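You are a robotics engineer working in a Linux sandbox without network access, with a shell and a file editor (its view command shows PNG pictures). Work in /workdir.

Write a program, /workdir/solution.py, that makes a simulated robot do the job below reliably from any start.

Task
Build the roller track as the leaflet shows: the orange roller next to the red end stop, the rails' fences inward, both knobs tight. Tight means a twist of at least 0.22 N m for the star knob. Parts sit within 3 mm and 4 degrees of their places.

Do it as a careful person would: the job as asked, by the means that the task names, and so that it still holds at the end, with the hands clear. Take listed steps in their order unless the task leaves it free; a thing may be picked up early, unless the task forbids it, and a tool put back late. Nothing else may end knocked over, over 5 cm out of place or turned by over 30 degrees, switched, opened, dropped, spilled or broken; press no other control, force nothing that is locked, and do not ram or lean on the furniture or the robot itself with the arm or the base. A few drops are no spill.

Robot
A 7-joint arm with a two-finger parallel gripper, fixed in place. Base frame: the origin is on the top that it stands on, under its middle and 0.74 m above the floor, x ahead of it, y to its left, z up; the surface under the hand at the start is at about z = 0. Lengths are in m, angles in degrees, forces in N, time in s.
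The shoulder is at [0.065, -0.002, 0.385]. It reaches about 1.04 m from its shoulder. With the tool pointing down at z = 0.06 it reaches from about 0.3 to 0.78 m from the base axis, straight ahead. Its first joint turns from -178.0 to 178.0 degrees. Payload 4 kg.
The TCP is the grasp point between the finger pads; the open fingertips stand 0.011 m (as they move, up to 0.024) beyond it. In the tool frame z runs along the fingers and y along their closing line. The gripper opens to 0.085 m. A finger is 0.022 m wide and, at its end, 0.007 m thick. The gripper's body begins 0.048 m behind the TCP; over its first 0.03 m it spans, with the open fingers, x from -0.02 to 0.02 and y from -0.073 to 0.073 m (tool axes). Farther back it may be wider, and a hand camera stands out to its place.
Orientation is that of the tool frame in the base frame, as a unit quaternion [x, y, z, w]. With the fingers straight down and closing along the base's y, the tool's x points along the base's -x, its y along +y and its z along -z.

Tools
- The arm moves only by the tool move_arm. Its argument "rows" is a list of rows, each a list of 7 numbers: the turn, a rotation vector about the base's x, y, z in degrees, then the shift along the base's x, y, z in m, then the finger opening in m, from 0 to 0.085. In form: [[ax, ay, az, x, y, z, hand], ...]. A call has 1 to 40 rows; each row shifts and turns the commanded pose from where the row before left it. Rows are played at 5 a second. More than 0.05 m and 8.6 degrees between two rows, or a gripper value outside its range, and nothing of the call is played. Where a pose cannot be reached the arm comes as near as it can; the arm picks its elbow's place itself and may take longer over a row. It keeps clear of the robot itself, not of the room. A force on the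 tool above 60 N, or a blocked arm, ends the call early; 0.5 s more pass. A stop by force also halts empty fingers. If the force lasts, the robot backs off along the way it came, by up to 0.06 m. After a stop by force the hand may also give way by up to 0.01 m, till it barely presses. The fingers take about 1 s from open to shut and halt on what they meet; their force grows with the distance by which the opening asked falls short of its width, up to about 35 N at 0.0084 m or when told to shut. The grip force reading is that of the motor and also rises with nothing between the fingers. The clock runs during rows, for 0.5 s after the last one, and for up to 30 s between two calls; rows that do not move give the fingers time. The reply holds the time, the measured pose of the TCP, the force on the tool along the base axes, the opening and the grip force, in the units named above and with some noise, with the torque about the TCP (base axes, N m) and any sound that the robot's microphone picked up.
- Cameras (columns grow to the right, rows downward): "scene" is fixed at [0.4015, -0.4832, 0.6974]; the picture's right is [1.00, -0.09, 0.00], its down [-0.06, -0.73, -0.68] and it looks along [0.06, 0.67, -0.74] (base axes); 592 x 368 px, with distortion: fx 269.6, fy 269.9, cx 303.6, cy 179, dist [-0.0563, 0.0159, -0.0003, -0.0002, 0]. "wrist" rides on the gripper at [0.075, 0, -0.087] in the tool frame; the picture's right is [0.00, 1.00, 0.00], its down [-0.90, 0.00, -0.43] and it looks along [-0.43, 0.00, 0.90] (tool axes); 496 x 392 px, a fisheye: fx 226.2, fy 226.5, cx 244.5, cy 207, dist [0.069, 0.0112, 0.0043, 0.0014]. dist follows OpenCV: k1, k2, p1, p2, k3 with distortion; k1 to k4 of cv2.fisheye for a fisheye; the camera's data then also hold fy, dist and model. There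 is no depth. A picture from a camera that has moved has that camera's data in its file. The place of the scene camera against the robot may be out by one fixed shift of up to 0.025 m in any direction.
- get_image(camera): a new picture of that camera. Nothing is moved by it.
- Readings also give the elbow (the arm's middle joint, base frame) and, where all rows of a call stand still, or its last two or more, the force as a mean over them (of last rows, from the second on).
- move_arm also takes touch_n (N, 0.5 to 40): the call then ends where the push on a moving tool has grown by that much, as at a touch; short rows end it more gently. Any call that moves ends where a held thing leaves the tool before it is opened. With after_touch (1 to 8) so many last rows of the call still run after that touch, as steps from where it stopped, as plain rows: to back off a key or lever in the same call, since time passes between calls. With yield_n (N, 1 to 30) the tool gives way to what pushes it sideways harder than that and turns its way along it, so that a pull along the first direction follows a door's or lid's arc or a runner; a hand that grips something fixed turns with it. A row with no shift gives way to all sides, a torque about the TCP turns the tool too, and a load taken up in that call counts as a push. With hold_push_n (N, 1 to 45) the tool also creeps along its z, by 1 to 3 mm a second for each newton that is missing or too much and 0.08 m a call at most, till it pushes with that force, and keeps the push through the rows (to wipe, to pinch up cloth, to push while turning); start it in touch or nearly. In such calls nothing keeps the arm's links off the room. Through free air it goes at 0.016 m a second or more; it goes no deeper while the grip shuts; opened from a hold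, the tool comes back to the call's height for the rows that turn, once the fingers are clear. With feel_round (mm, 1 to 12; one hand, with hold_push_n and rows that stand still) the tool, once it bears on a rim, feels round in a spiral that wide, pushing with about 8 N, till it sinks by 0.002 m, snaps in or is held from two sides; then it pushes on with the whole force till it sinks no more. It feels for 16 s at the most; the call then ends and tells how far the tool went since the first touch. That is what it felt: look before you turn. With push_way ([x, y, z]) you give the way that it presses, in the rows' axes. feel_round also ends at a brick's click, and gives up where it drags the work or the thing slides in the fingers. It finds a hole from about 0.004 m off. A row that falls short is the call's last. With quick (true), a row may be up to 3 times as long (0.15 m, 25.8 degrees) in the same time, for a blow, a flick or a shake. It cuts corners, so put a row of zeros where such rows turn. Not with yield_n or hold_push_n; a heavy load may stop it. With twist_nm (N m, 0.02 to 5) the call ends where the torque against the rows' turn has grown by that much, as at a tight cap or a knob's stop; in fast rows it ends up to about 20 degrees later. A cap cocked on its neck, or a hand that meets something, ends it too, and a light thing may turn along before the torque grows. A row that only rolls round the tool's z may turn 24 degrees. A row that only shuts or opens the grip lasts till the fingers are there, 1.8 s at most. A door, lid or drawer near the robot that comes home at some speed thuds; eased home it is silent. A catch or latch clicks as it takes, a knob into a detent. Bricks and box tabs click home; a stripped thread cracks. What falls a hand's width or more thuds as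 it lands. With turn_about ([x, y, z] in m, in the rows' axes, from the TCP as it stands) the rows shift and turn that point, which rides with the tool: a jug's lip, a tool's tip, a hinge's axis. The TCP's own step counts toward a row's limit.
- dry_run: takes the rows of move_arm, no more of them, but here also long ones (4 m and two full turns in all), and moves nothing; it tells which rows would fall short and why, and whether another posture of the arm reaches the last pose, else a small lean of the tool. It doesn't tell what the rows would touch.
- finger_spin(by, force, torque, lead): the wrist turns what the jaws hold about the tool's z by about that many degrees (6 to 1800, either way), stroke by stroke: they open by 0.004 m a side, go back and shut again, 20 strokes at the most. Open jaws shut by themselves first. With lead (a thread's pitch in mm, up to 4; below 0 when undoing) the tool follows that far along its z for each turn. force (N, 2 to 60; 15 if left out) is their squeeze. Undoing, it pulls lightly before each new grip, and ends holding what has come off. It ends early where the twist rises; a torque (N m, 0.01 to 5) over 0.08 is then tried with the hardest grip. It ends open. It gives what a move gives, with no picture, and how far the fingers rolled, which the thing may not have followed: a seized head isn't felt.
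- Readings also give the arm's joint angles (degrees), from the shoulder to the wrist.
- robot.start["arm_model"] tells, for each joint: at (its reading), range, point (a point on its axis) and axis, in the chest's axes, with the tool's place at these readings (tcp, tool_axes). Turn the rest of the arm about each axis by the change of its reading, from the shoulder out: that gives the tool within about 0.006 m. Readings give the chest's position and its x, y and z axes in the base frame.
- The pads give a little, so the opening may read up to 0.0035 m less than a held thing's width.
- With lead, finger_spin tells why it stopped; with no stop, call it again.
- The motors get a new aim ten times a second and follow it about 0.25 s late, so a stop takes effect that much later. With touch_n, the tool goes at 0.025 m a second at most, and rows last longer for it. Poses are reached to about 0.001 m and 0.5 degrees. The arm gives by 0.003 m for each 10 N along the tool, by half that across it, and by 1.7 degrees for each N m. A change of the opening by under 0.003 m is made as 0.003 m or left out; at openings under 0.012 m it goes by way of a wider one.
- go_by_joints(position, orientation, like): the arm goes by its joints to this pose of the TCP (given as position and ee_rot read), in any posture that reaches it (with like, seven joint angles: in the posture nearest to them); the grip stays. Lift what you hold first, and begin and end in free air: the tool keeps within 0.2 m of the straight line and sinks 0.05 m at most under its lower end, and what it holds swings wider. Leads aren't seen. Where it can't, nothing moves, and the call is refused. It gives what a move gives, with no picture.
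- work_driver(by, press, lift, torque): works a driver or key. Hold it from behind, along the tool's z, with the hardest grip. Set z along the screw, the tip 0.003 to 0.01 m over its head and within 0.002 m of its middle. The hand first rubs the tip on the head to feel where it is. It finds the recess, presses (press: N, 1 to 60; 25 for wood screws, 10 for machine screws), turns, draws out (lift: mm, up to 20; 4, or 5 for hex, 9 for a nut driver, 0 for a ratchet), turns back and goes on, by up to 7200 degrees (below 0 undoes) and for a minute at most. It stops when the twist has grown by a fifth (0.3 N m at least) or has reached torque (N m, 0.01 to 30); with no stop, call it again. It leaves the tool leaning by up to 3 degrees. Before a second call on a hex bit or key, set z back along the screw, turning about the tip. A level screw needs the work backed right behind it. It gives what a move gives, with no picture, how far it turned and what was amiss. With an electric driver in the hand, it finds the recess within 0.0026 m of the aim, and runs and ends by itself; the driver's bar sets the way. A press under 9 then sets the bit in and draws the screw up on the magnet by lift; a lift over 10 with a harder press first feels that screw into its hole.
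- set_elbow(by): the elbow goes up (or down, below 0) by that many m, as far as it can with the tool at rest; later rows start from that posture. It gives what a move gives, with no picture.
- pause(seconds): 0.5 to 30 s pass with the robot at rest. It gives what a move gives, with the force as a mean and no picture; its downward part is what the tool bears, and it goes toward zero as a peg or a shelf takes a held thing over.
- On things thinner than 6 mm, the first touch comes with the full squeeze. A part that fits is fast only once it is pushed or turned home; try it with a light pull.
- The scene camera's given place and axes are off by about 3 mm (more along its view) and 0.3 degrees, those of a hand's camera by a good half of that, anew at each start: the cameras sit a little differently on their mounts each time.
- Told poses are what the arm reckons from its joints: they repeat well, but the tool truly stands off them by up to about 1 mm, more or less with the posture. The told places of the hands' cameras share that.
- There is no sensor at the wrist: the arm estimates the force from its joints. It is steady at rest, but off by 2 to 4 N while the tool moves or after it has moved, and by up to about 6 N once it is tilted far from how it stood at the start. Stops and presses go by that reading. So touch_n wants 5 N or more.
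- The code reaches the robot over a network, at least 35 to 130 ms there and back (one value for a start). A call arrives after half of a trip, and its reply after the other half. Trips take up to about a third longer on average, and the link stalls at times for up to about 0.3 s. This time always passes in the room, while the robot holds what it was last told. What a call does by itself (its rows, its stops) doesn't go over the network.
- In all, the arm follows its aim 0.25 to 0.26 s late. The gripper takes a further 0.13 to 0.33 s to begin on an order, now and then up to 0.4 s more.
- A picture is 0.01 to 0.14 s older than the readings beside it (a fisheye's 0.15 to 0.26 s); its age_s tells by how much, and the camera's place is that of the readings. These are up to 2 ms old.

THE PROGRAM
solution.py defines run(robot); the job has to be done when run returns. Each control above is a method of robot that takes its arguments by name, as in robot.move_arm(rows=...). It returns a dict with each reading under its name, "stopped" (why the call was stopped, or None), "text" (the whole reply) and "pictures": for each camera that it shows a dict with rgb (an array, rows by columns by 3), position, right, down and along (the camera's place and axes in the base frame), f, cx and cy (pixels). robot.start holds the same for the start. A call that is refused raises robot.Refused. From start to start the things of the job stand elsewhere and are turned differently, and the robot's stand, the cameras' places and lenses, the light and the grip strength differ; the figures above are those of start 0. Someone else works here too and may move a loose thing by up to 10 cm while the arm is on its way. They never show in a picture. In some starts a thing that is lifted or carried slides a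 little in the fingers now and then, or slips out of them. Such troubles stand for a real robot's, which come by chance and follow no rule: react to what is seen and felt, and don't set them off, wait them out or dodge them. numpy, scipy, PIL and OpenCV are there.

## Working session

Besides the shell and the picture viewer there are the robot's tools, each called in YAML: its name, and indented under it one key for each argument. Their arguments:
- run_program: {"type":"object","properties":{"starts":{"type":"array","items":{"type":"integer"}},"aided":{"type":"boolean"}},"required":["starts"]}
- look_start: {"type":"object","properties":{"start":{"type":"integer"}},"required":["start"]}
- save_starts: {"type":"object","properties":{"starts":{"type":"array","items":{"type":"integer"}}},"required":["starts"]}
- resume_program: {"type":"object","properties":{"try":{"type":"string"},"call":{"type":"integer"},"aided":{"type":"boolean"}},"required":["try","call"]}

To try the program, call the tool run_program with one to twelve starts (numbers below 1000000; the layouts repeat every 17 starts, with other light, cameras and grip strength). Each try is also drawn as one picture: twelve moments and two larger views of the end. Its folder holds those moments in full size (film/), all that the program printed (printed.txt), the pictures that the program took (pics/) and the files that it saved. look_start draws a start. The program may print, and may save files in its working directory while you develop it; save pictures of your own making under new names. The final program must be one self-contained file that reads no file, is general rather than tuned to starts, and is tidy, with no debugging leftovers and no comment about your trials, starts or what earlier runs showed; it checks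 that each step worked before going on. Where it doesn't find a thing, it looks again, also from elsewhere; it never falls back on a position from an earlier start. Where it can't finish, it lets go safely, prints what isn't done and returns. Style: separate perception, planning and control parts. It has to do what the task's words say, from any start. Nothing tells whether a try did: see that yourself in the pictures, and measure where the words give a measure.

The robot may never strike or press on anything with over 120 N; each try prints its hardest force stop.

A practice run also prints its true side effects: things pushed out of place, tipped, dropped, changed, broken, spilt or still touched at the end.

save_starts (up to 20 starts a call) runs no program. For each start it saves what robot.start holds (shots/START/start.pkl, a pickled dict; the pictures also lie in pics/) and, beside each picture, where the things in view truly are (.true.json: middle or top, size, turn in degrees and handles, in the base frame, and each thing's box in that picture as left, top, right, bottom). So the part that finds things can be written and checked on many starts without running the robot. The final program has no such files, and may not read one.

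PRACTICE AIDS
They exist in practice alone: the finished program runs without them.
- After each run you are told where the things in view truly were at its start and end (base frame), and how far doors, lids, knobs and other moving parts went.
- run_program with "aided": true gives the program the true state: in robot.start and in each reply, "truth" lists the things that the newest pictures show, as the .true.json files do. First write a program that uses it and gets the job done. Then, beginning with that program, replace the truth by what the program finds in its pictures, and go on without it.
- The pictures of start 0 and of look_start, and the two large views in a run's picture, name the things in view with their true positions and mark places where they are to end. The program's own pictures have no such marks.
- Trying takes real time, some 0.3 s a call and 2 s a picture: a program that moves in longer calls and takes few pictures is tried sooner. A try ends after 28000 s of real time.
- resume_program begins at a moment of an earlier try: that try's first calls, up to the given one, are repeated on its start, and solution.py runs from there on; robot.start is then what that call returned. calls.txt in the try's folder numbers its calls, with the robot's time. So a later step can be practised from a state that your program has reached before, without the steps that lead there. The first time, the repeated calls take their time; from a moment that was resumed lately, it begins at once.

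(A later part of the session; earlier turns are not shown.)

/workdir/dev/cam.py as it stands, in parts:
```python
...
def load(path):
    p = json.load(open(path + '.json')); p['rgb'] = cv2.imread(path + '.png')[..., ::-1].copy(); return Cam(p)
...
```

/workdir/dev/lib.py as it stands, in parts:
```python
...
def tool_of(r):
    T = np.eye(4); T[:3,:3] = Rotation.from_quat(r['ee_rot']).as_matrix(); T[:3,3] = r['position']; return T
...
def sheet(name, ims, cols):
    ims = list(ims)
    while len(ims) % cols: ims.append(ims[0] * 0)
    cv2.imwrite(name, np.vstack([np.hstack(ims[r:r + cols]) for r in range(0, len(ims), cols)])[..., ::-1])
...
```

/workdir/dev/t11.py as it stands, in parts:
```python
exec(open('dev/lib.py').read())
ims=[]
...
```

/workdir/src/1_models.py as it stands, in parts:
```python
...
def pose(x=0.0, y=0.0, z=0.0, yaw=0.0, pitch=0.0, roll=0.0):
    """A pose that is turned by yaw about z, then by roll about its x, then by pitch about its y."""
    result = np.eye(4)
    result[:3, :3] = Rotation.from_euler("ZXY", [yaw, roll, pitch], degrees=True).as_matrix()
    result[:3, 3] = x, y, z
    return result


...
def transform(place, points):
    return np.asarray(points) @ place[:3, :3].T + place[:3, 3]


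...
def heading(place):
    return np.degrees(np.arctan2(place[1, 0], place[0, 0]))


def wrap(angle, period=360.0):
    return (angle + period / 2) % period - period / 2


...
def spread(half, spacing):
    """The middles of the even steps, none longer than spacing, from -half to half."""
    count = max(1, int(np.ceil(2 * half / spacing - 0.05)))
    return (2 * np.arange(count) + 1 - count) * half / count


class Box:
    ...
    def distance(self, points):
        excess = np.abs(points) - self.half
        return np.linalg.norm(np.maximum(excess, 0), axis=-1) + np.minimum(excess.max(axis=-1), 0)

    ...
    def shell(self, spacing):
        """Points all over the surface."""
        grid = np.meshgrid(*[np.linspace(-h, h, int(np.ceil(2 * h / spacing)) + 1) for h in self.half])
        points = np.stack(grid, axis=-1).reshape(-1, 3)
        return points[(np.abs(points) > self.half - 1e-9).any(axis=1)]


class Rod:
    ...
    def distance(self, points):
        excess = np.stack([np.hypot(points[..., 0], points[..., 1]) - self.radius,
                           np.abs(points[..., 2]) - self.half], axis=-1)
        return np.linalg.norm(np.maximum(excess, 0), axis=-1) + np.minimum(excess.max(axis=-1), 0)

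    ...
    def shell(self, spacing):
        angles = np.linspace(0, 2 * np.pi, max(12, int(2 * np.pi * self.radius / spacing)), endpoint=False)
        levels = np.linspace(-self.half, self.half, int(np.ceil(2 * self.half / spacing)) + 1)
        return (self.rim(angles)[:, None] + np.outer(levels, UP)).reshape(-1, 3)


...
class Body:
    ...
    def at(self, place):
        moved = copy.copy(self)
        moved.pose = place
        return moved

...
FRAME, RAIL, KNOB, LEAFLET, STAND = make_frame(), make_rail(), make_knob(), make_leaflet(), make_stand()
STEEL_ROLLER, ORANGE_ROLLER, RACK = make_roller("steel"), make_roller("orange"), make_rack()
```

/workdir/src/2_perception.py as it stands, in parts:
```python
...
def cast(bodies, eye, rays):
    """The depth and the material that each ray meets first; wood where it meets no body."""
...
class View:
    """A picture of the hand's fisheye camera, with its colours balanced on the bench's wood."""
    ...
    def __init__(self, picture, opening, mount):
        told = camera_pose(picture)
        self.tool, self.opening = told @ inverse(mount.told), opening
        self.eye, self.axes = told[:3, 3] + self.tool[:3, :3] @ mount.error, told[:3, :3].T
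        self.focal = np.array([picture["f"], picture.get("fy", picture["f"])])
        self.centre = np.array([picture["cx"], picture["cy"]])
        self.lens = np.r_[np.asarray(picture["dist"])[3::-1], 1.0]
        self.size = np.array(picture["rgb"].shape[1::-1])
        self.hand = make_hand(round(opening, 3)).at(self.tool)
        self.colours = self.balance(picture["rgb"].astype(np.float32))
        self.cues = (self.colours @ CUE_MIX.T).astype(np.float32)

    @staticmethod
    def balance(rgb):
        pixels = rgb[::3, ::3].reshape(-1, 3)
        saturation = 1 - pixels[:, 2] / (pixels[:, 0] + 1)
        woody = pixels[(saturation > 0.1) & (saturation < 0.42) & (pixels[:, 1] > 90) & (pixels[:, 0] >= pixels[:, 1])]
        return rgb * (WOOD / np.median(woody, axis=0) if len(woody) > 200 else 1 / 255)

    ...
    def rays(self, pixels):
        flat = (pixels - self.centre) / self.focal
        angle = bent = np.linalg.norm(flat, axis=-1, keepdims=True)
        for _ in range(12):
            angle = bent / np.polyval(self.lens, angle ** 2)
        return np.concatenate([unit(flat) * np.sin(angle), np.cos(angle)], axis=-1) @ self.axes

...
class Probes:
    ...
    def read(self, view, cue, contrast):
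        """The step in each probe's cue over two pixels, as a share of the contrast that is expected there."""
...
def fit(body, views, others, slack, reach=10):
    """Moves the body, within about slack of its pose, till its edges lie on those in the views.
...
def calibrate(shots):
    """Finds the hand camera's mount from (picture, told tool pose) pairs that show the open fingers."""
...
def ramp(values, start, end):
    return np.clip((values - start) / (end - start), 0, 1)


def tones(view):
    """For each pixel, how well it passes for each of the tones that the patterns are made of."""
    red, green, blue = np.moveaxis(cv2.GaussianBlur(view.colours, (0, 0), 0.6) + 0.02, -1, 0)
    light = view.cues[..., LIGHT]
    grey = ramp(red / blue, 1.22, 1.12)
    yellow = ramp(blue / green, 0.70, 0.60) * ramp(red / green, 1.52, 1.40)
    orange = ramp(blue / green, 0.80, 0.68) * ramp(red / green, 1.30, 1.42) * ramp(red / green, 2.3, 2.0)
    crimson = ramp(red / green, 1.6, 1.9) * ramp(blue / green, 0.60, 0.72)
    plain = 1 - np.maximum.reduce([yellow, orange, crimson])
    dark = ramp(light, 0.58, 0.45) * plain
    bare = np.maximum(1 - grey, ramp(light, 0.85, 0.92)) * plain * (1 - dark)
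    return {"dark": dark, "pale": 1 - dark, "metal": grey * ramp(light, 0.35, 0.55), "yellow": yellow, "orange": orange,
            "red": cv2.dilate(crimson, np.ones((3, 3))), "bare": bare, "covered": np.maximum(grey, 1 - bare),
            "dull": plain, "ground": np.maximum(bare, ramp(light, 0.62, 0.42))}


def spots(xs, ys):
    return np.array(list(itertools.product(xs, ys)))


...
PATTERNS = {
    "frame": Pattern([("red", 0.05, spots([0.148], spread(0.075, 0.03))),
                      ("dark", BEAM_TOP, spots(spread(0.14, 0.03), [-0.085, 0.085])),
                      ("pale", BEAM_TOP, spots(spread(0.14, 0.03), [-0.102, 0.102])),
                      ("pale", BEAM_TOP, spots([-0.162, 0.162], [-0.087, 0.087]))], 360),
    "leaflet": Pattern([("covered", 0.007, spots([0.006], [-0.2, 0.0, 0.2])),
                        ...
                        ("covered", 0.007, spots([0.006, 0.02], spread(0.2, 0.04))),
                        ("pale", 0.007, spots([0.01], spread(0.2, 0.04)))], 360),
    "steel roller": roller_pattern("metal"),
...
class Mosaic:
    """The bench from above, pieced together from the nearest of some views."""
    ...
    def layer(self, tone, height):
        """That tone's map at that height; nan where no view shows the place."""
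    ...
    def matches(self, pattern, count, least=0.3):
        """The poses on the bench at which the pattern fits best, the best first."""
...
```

```bash
cd /workdir; ls runs/010_start18 runs/010_start18/pics; cat >> dev/lib.py <<'E'
def truth(i):
    T={}
    for j in range(i%17,57,17):
        for f in glob.glob(f'/workdir/shots/{j}/pics/*.true.json'):
            for t in json.load(open(f))['things']:
                k={'track frame':'frame','guide rail':'rail','star knob':'knob','brake roller':'orange roller'}.get(t['name'],t['name'])
                c=np.array(t['centre'][:2]); y=t['yaw']
                if k=='leaflet': y+=90; c=c-0.092*np.array([np.cos(np.radians(y)),np.sin(np.radians(y))])
                if 'roller' in k: y+=90
                if not any(np.hypot(*(c-o[:2]))<.01 for o in T.get(k,[])): T.setdefault(k,[]).append(np.r_[c,y])
    return T
def surveylog(run):
    L=pickle.load(open(run+'/log.pkl','rb')); m=calibrate([(r['pictures']['wrist'],tool_of(l)) for n,l,r in L]); V=[]
    for n,l,r in L: v=View(r['pictures']['wrist'],l['grip_width'],m); v.rgb=r['pictures']['wrist']['rgb']; V.append(v)
    return V,m
E
cat > dev/t12.py <<'E'
exec(open('dev/lib.py').read())
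for s in (18,21,22,23,25,28,29,30,31,32,33,34):
    V,m=surveylog(f'runs/010_start{s}'); T=truth(s); t=time.time(); M=Mosaic(V); out=[]
    for k,p in PATTERNS.items():
        r=M.matches(p,len(T[k])+2); o=''
        for P,sc in r:
            e=min((np.hypot(*(P[:2,3]-x[:2])),wrap(heading(P)-x[2],p.period)) for x in T[k])
            o+=f' {sc:.2f}'+(f'({e[0]*1000:.0f},{e[1]:.0f})' if e[0]<.025 else '!')
        out.append(k[:6]+o)
    print(s,m.error*1000,round(time.time()-t,1),' | '.join(out))
    if s==18:
        sheet('m1.png',[np.repeat((np.nan_to_num(M.layer(k,.02),nan=.3)*255).astype(np.uint8)[...,None],3,2) for k in M.tones[0]],3)
E
python dev/t12.py
```

```text
runs/010_start18:
calls.txt
film
film.png
log.pkl
pics
printed.txt
solution.py

runs/010_start18/pics:
000_scene.json
000_scene.png
000_wrist.json
000_wrist.png
003_wrist.json
003_wrist.png
007_wrist.json
007_wrist.png
011_wrist.json
011_wrist.png
014_wrist.json
014_wrist.png
018_wrist.json
018_wrist.png
18 [ 1.03 -0.6  -2.34] 6.0 frame 0.82(1,0) | leafle 0.88! 0.86! 0.86! | steel  1.00(5,0) 0.99(5,0) 0.98(5,2) 0.98(5,-2) 0.85! 0.85! | orange 0.52(8,-4) 0.34! | rail 1.00(8,0) 0.91(10,-1) 0.85(15,-1) 0.61(17,-4) | knob 1.00(1,0) 1.00(0,0) 0.71! 0.65!
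21 [-0.7   2.05  0.09] 6.1 frame 0.88(4,2) | leafle 0.96! 0.94! 0.94! | steel  1.00(6,0) 1.00! 1.00! 1.00(2,0) 1.00! 1.00(2,0) | orange 0.91(12,0) 0.54! 0.44! | rail 0.98(3,-1) 0.74(8,0) 0.49(18,6) 0.48! | knob 0.84(4,0) 0.70! 0.65! 0.65!
22 [1.38 1.2  0.13] 5.8 frame 0.76(4,-2) | leafle 1.00! 1.00! 1.00! | steel  0.99(7,0) 0.98(2,0) 0.97! 0.97! 0.97! 0.96! | orange 0.99(7,2) 0.65(18,-4) | rail 0.99(12,1) 0.88(9,0) 0.73(14,5) 0.39! | knob 1.00(5,0) 0.99(1,0) 0.69! 0.63!
23 [-2.65  0.23  4.23] 5.5 frame 0.54(4,0) | leafle 1.00! 1.00! 1.00(5,0) | steel  0.98! 0.97(3,0) 0.96(4,2) 0.96! 0.94! 0.93! | orange 0.55(6,2) 0.36(25,2) 0.31! | rail 1.00(10,0) 0.91(10,1) 0.57(15,-8) 0.51! | knob 1.00(2,0) 1.00(1,0) 0.69! 0.69!
25 [0.68 1.1  0.3 ] 6.3 frame 0.93(3,0) | leafle 1.00! 1.00! 1.00! | steel  1.00(2,0) 1.00(3,0) 1.00! 1.00! 1.00! 1.00! | orange 0.68(9,6) 0.44(19,4) 0.38(17,6) | rail 0.96(8,1) 0.82(9,-5) 0.68(17,9) 0.52! | knob 1.00(5,0) 0.98(6,0) 0.64! 0.63!
28 [-0.11  1.04 -0.17] 6.1 frame 0.73(3,0) | leafle 0.89(5,-0) 0.88! 0.86! | steel  0.99(8,0) 0.97(9,2) 0.97! 0.97(3,0) 0.96! 0.92(3,0) | orange 0.46(11,-4) 0.33(19,0) | rail 0.97(10,-3) 0.83(6,0) 0.58(16,5) 0.46! | knob 1.00(4,0) 1.00(3,0) 0.69! 0.64!
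29 [-0.94  0.69  0.04] 6.2 frame 0.77(2,0) | leafle 0.98! 0.98! 0.94! | steel  1.00(4,0) 1.00(9,0) 1.00! 1.00(4,0) 1.00! 0.98(6,0) | orange 0.93(3,0) 0.63(24,-2) 0.52! | rail 1.00(13,1) 0.99(13,1) 0.77(14,-1) 0.70(16,3) | knob 1.00(1,0) 0.99(5,0) 0.71! 0.63!
30 [-2.43  0.98  1.55] 5.9 frame 0.86(5,-2) | leafle 0.97! 0.96! 0.95! | steel  1.00(6,0) 1.00(3,0) 0.98(5,0) 0.98(6,0) 0.97! 0.97! | orange 0.78(4,2) 0.43(21,-2) | rail 0.98(11,1) 0.88(16,3) 0.87(2,1) 0.41! | knob 0.95(6,0) 0.91(4,0) 0.72! 0.72!
31 [ 0.96 -0.32  0.3 ] 5.5 frame 0.88(5,0) | leafle 0.83(6,1) 0.77! 0.74! | steel  0.99(5,-4) 0.97(3,0) 0.93(2,-2) 0.89! 0.88! 0.88! | orange 0.87(18,2) 0.57(24,-4) 0.30! | rail 1.00(11,-2) 1.00(10,-1) 0.62(16,-1) 0.61(15,-2) | knob 1.00(4,0) 1.00(2,0) 0.80! 0.79!
32 [ 1.92 -0.71 -1.5 ] 5.7 frame 0.75(10,-3) 0.38(20,-7) | leafle 1.00! 1.00! 1.00! | steel  1.00! 1.00! 1.00(2,-1) 0.99! 0.99(6,1) 0.98(6,-3) | orange 0.98(5,-3) 0.49! 0.38! | rail 1.00(5,-1) 0.89(8,-1) 0.53(18,-5) 0.45(20,-3) | knob 1.00(7,0) 1.00(2,0) 0.67! 0.66!
33 [-3.16  0.29  1.42] 5.1 frame 0.68(0,0) | leafle 0.96(4,0) 0.69! 0.66! | steel  1.00(3,0) 1.00(5,0) 0.98! 0.98(5,2) 0.97(5,-4) 0.96! | orange 0.60(6,-2) 0.55! 0.36! | rail 0.98(7,-1) 0.92(10,1) 0.74(15,5) 0.51! | knob 1.00(4,0) 1.00(2,0) 0.82! 0.82!
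34 [ 0.3   1.09 -1.25] 5.7 frame 0.86(2,0) 0.46(24,2) | leafle 0.97(8,0) 0.92! 0.85! | steel  1.00(1,0) 1.00! 1.00! 1.00! 1.00! 1.00(5,0) | orange 0.57(12,0) 0.42(23,0) | rail 1.00(5,0) 0.92(4,-1) 0.57(21,-2) 0.47! | knob 1.00(2,0) 0.93(1,0) 0.67! 0.63!
```

View /workdir/m1.png

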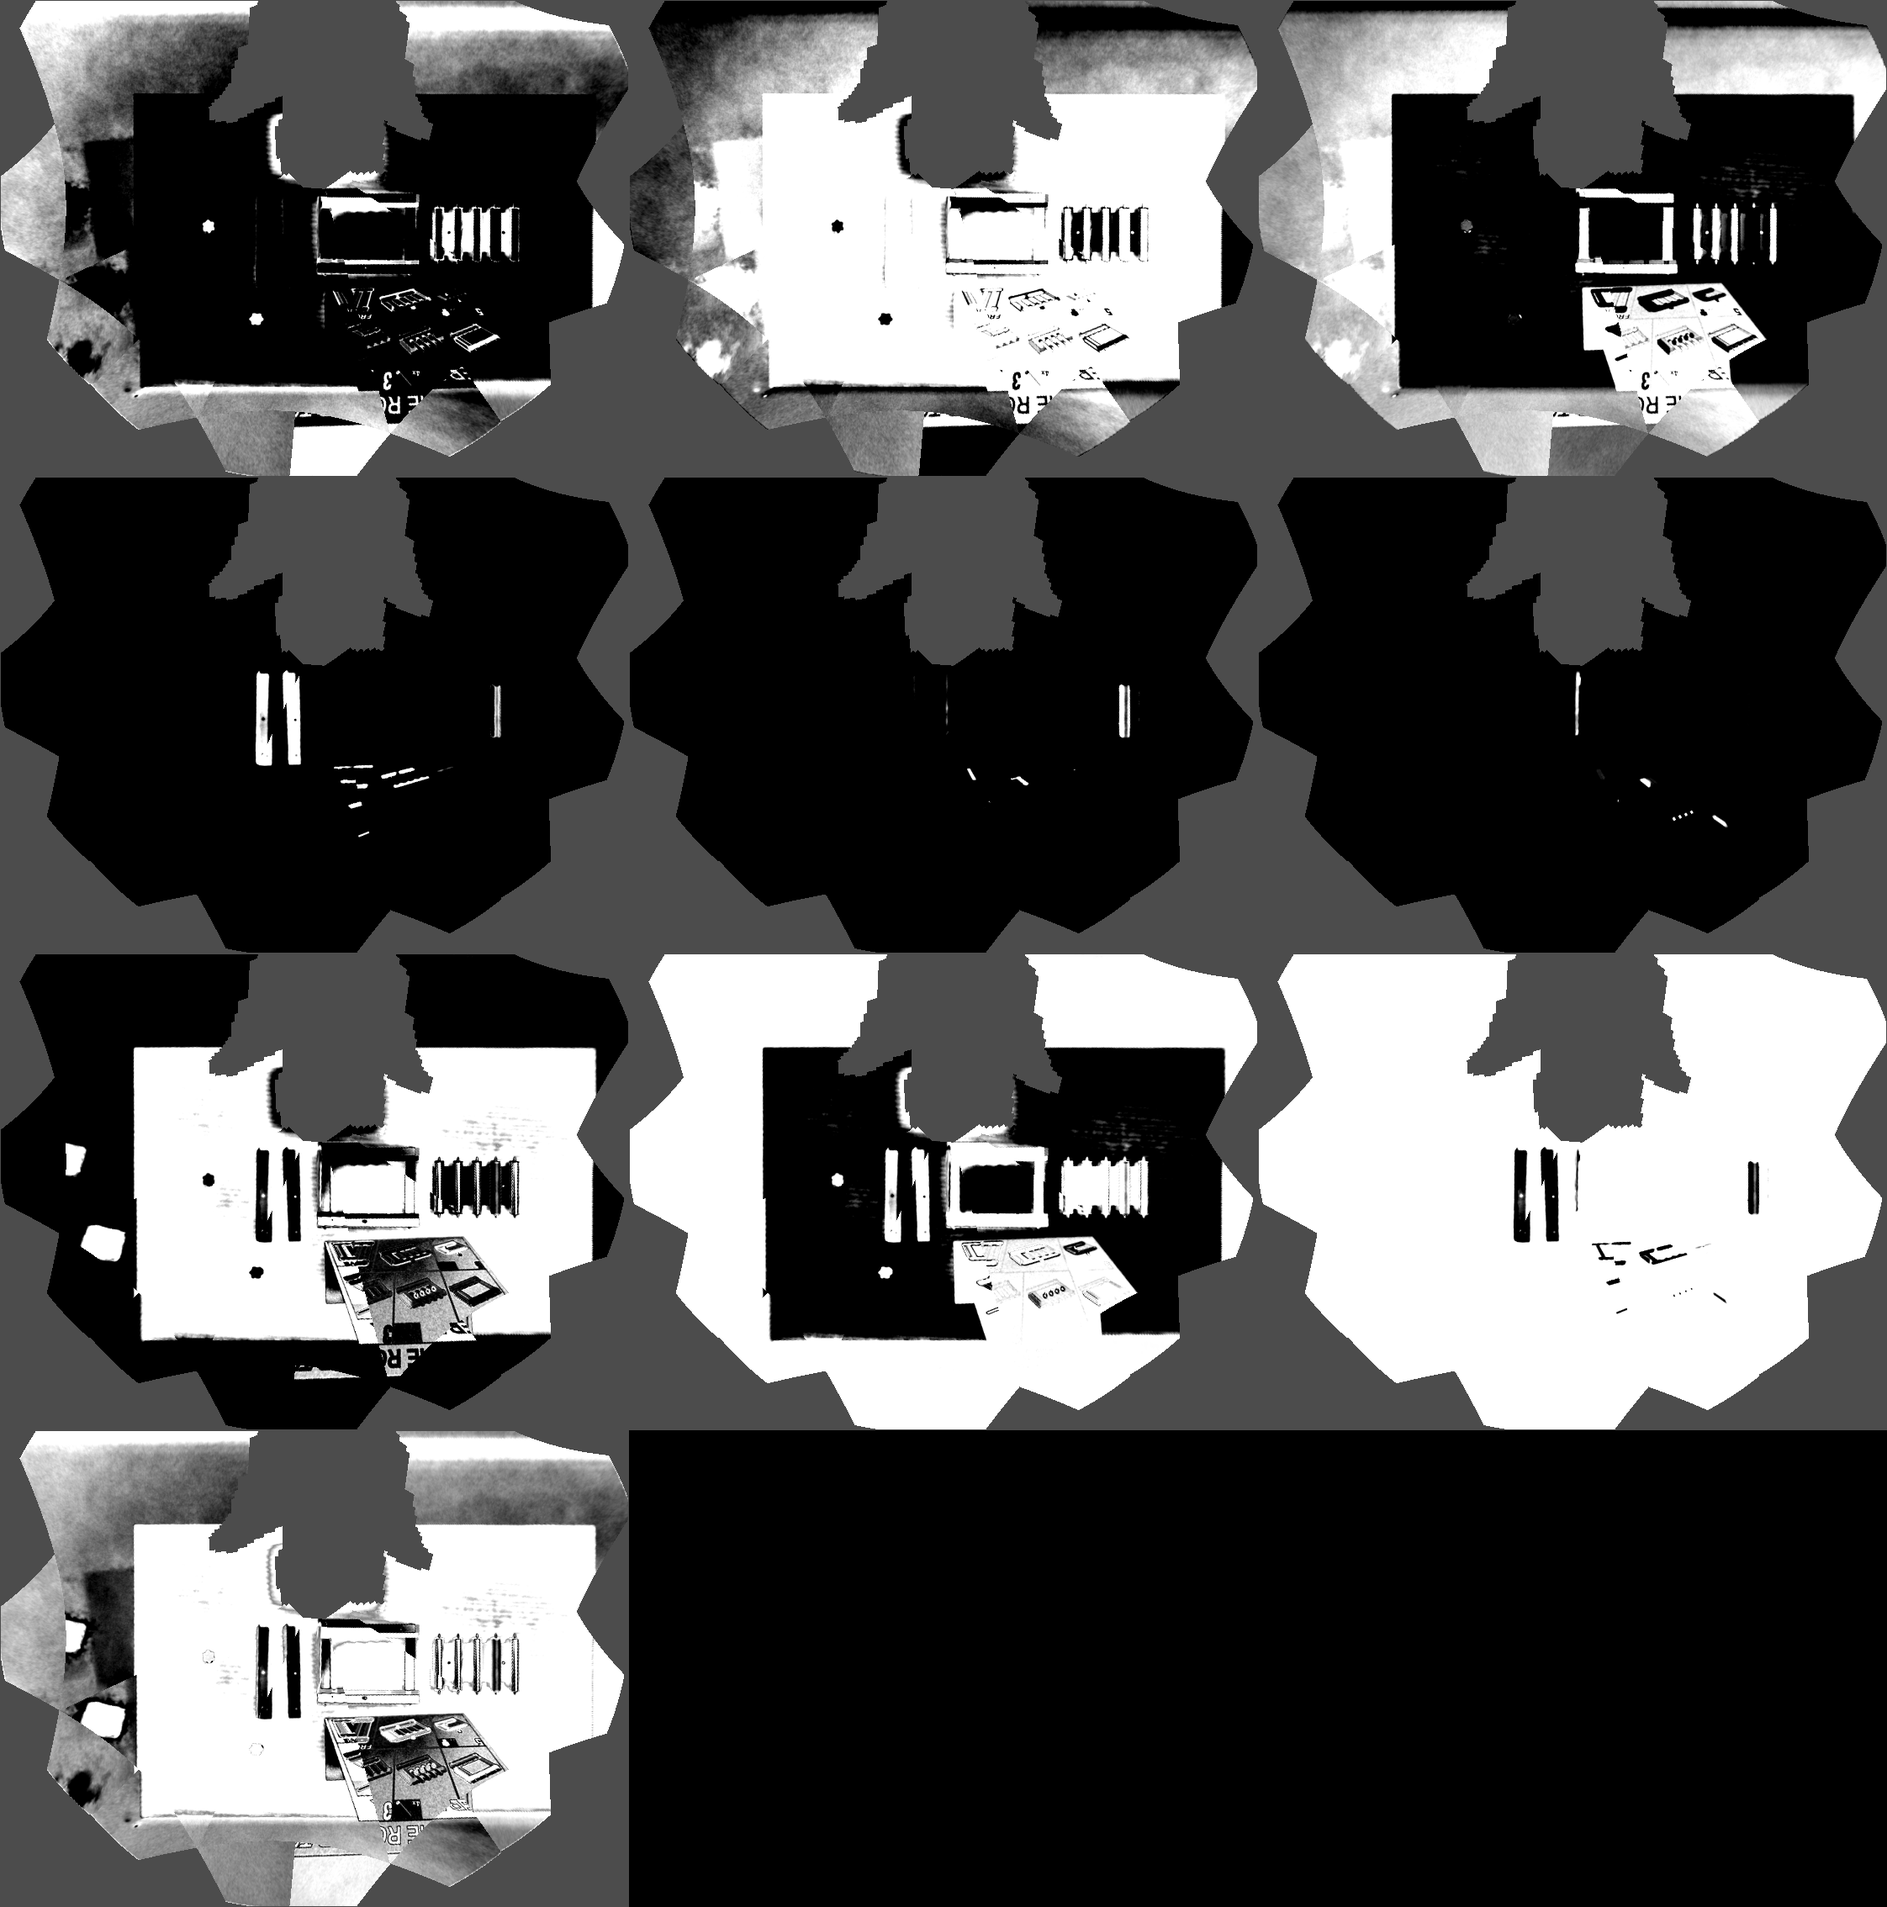

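```bash
cd /workdir; cat > dev/t13.py <<'E'
exec(open('dev/lib.py').read())
ims=[]
for s in (18,21,23):
    V,m=surveylog(f'runs/010_start{s}')
    for v in (V[0],V[2],V[4]):
        im=cv2.resize(np.clip(v.rgb.astype(float)**0.6*255**0.4,0,255).astype(np.uint8),None,fx=2,fy=2)
        X, Y = np.meshgrid(np.arange(496.), np.arange(392.)); d, m = cast([STAND], v.eye, v.rays(np.stack([X, Y], -1).reshape(-1, 2)))
        mk = cv2.resize(np.isfinite(d).reshape(392, 496).astype(np.uint8), None, fx=2, fy=2, interpolation=cv2.INTER_NEAREST)
        im[cv2.morphologyEx(mk, cv2.MORPH_GRADIENT, np.ones((2, 2))) > 0] = (0, 255, 255); ims.append(im[400:,200:800])
sheet('m1.png',ims,3)
E
python dev/t13.py
```

```text
(no output)
```

View /workdir/m1.png

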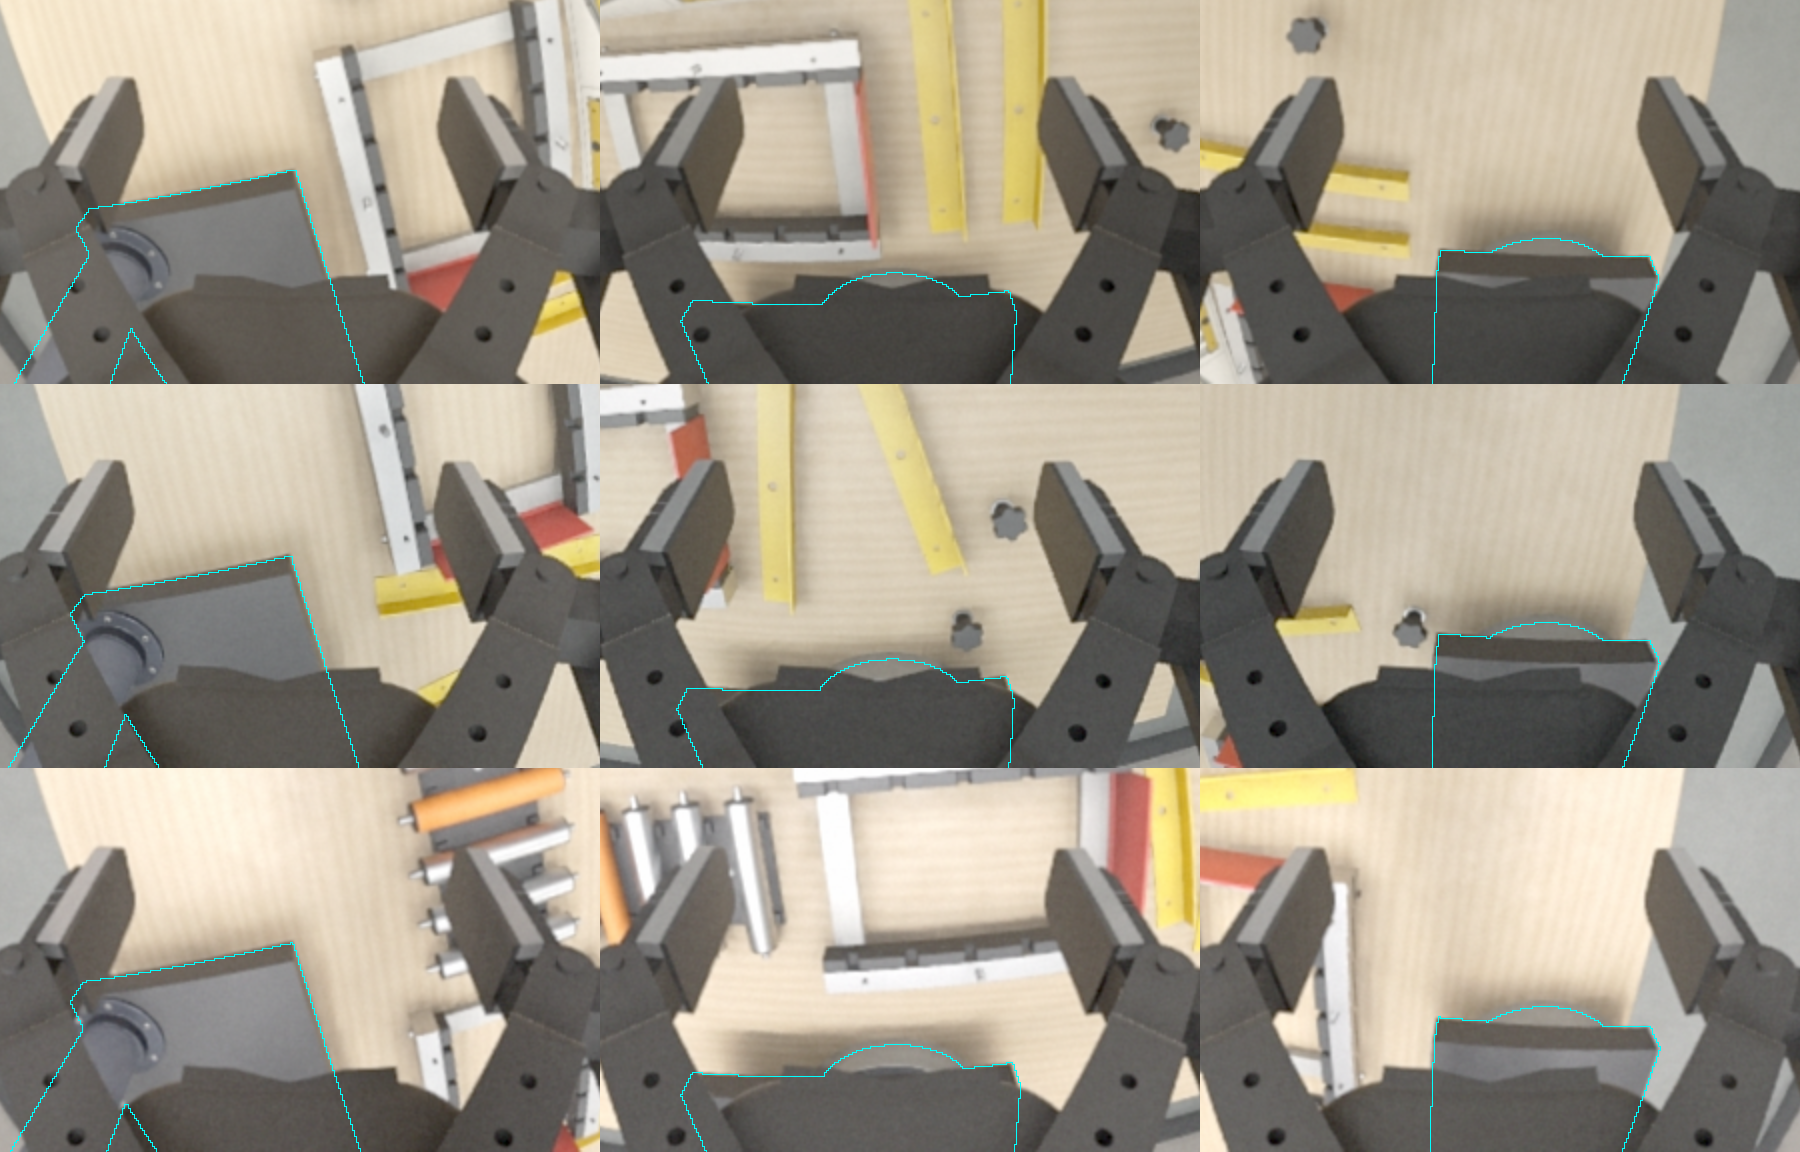

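```bash
cd /workdir; python - <<'E'
s=open('src/2_perception.py').read()
s=s.replace('''        self.colours = self.balance(picture["rgb"].astype(np.float32))
''','''        self.colours = self.balance(picture["rgb"].astype(np.float32))
        self.glare = picture["rgb"][..., 0] > 250
''')
s=s.replace("bare = np.maximum(1 - grey, ramp(light, 0.85, 0.92)) * plain * (1 - dark)","bare = np.maximum(1 - grey, view.glare) * plain * (1 - dark)")
s=s.replace("ramp(red / green, 1.30, 1.42) * ramp(red / green, 2.3, 2.0)","ramp(red / green, 1.22, 1.32) * ramp(red / green, 2.4, 2.1)")
s=s.replace("nan=0.5","nan=0.7")
s=s.replace('''                        ("pale", 0.007, spots([0.01], spread(0.2, 0.04)))], 360),''','''                        ("paper", 0.007, spots([0.01], spread(0.2, 0.04)))], 360),''')
s=s.replace('''"dull": plain,''','''"dull": plain, "paper": grey * ramp(light, 0.55, 0.7),''')
s+='''

MODELS = {body.kind: body for body in (FRAME, LEAFLET, RAIL, KNOB, STEEL_ROLLER, ORANGE_ROLLER)}

# For each kind, the ways in which a thing may lie on a pose that its pattern gave, and how unsure that pose is.
LIES = {
    "frame": ([pose()], [0.006, 0.006, 0.001, 0.1, 0.1, 2]),
    "leaflet": ([pose()], [0.005, 0.008, 0.001, 0.1, 0.1, 1.5]),
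    "steel roller": ([pose(z=0.018)], [0.005, 0.005, 0.002, 0.01, 0.3, 3]),
    "orange roller": ([pose(z=0.018)], [0.005, 0.005, 0.002, 0.01, 0.3, 3]),
    "rail": ([pose(yaw=yaw) @ pose(y=0.004) for yaw in (0, 180)], [0.006, 0.006, 0.0007, 0.1, 0.1, 2]),
    "knob": ([pose(yaw=yaw) for yaw in (0, 20, 40)], [0.004, 0.004, 0.0007, 0.1, 0.1, 8]),
}


def overlap(body, others):
    points = transform(body.pose, body.shell(0.01))
    return any(other.distance(points).min() < -0.004 or other.kind == body.kind
               and np.linalg.norm(other.position - body.position) < 0.02 for other in others)


def search(mosaic, kind, count, others):
    """Up to count things of that kind that the mosaic's views show, apart from the other bodies."""
    lies, slack = LIES[kind]
    found = []
    for place, score in mosaic.matches(PATTERNS[kind], count + 8):
        known = list(others) + found
        if len(found) == count or overlap(MODELS[kind].at(place @ lies[0]), known):
            continue
        views = sorted(mosaic.views, key=lambda view: np.linalg.norm(view.eye - place[:3, 3]))[:3]
        masks = [RACK.at(place @ lies[0])] if "roller" in kind else []
        best = max((fit(MODELS[kind].at(place @ lie), views, known + masks, slack) for lie in lies), key=lambda result: result.support)
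        DEBUG.append((kind, score, best))
        if best.support > 0.55 and not overlap(best.body, known):
            found.append(best.body)
    return found
'''
open('src/2_perception.py','w').write(s)
E
cat > dev/t12.py <<'E'
exec(open('dev/lib.py').read())
for s in (18,21,22,23,25,28,29,30,31,32,33,34):
    V,m=surveylog(f'runs/010_start{s}'); T=truth(s); t=time.time(); M=Mosaic(V); out=[]; known=[]
    for k in MODELS:
        DEBUG=[]; known+=search(M,k,len(T[k])+1,known); o=''
        for _,sc,f in DEBUG:
            P=f.body.pose@(pose(y=-.00375) if k=='rail' else np.eye(4))
            e=min((np.hypot(*(P[:2,3]-x[:2])),wrap(heading(P)-x[2],{'knob':60,'steel roller':180,'orange roller':180}.get(k,360))) for x in T[k])
            if e[0]<.025 or f.support>.4: o+=f' {sc:.2f}/{f.support:.2f}'+(f'({e[0]*1000:.0f},{e[1]:.0f})' if e[0]<.025 else '!')
        out.append(k[:2]+o)
    print(s,round(time.time()-t,1),' | '.join(out))
E
python dev/t12.py
```

```text
18 11.2 fr 0.82/0.91(1,0) | le 0.57/0.83(4,-0) | ra 1.00/0.84(0,-0) 0.91/0.85(0,1) 0.45/0.62! | kn 1.00/0.95(0,1) 1.00/0.92(1,-1) | st 1.00/0.74(1,-0) 0.99/0.76(1,-0) 0.98/0.72(1,-0) 0.98/0.71(1,-0) | or 0.99/0.68(1,-0)
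21 12.0 fr 0.88/0.81(2,-0) | le 0.74/0.80(4,-0) 0.39/0.29(17,6) 0.37/0.83! | ra 0.98/0.89(1,0) 0.74/0.83(2,-0) 0.49/0.85(2,-0) 0.48/0.57! | kn 0.84/0.96(2,-2) | st 1.00/0.63(3,-1) 1.00/0.65(3,-1) 1.00/0.68(4,-1) 0.90/0.79(5,-1) | or 0.91/0.77(3,-0)
22 11.1 fr 0.76/0.93(1,0) | le 0.67/0.80(5,-0) 0.37/0.50(7,1) | ra 0.99/0.91(0,-0) 0.88/0.90(1,1) 0.39/0.42! 0.38/0.54! 0.38/0.59! | kn 1.00/0.94(1,1) 0.99/0.93(1,-1) | st 0.99/0.81(1,0) 0.98/0.81(1,0) 0.95/0.76(1,0) 0.94/0.81(0,0) | or 0.99/0.78(1,0)
23 11.1 fr 0.54/0.92(1,-0) | le 0.87/0.98(4,-0) | ra 1.00/0.89(1,0) 0.91/0.90(1,0) 0.51/0.66! | kn 1.00/0.95(1,1) 1.00/0.96(1,0) | st 0.97/0.75(1,-0) 0.96/0.72(2,-0) 0.92/0.70(1,0) | or 0.92/0.84(2,-0)
25 11.0 fr 0.93/0.80(2,0) | le 0.76/0.77(4,-0) 0.40/0.46! | ra 0.96/0.84(3,-0) 0.82/0.83(3,0) 0.52/0.68! | kn 1.00/0.89(3,-1) 0.98/0.96(4,-0) | st 1.00/0.64(4,-1) 1.00/0.63(3,-1) 0.98/0.66(3,-1) 0.88/0.82(6,0) | or 1.00/0.80(3,-0)
28 11.9 fr 0.73/0.91(2,-0) | le | ra 0.97/0.83(1,-0) 0.83/0.94(2,-0) 0.46/0.60! | kn 1.00/0.98(1,0) 1.00/0.98(1,0) | st 0.99/0.76(3,-0) | or 0.94/0.79(3,0)
29 11.8 fr 0.77/0.94(1,0) | le 0.74/0.82(4,-0) 0.39/0.66(5,-0) | ra 1.00/0.89(1,0) 0.99/0.90(1,0) 0.48/0.62! | kn 1.00/0.91(1,1) 0.99/0.96(1,2) | st 1.00/0.80(1,0) 1.00/0.80(1,0) 1.00/0.80(2,-0) 0.98/0.80(1,0) | or 0.99/0.82(1,0)
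30 10.6 fr 0.86/0.82(2,0) | le 0.65/0.78(4,0) | ra 0.98/0.83(2,-0) 0.87/0.80(1,-1) 0.51/0.56! | kn 0.95/0.89(3,-1) 0.91/0.88(1,-2) | st 1.00/0.60(4,-1) 1.00/0.52(3,-1) 0.98/0.50(3,-1) 0.98/0.54(2,-1) 0.83/0.14(19,-0) 0.67/0.41(5,5) 0.63/0.13(18,2) | or 1.00/0.65(4,-0)
31 12.2 fr 0.88/0.90(1,-0) | le 0.62/0.93(7,0) 0.42/0.77! | ra 1.00/0.77(2,0) 1.00/0.81(1,0) 0.46/0.78(2,0) 0.44/0.59! | kn 1.00/0.89(0,-2) 1.00/0.82(1,-1) | st 0.99/0.51(1,-1) 0.97/0.55(1,-1) 0.93/0.57(1,-1) 0.88/0.63(1,0) 0.83/0.17(15,-9) 0.74/0.10(24,4) | or 0.86/0.84(1,-0)
32 13.3 fr 0.75/0.91(2,0) | le 0.92/0.82(4,-0) 0.40/0.59! | ra 1.00/0.92(0,0) 0.89/0.92(1,-0) 0.53/0.92(1,-0) 0.49/0.52! 0.45/0.93(1,0) | kn 1.00/0.99(2,1) 1.00/0.98(1,1) | st 1.00/0.72(2,-0) 0.99/0.65(2,-0) 0.98/0.71(1,-0) 0.93/0.70(1,-0) | or 1.00/0.83(2,0)
33 12.5 fr 0.68/0.93(1,0) | le 0.67/0.90(5,-0) 0.39/0.54(7,1) 0.38/0.61! | ra 0.98/0.89(1,1) 0.92/0.86(1,-0) 0.45/0.89(1,1) 0.41/0.65! | kn 1.00/0.93(1,1) 1.00/0.98(1,-1) | st 1.00/0.74(1,-0) 1.00/0.77(1,0) 0.98/0.79(1,0) 0.97/0.60(4,-2) | or 0.98/0.84(1,1)
34 12.1 fr 0.86/0.67(2,-0) | le | ra 1.00/0.86(2,-0) 0.92/0.74(2,0) 0.55/0.77! | kn 1.00/0.73(3,-0) 0.93/0.72(3,-1) | st 1.00/0.49(4,-1) | or 0.89/0.58(5,-1)
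```

```bash
cd /workdir; cat > dev/t13.py <<'E'
exec(open('dev/lib.py').read())
ims=[]
for s in (23,28,34):
    V,m=surveylog(f'runs/010_start{s}')
    for v in V[:3]:
        ims.append(v.rgb)
    t=tones(V[1]); ims+=[np.repeat((t[k]*255).astype(np.uint8)[...,None],3,2) for k in('bare','paper')]
sheet('m1.png',ims,5)
E
python dev/t13.py
```

```text
(no output)
```

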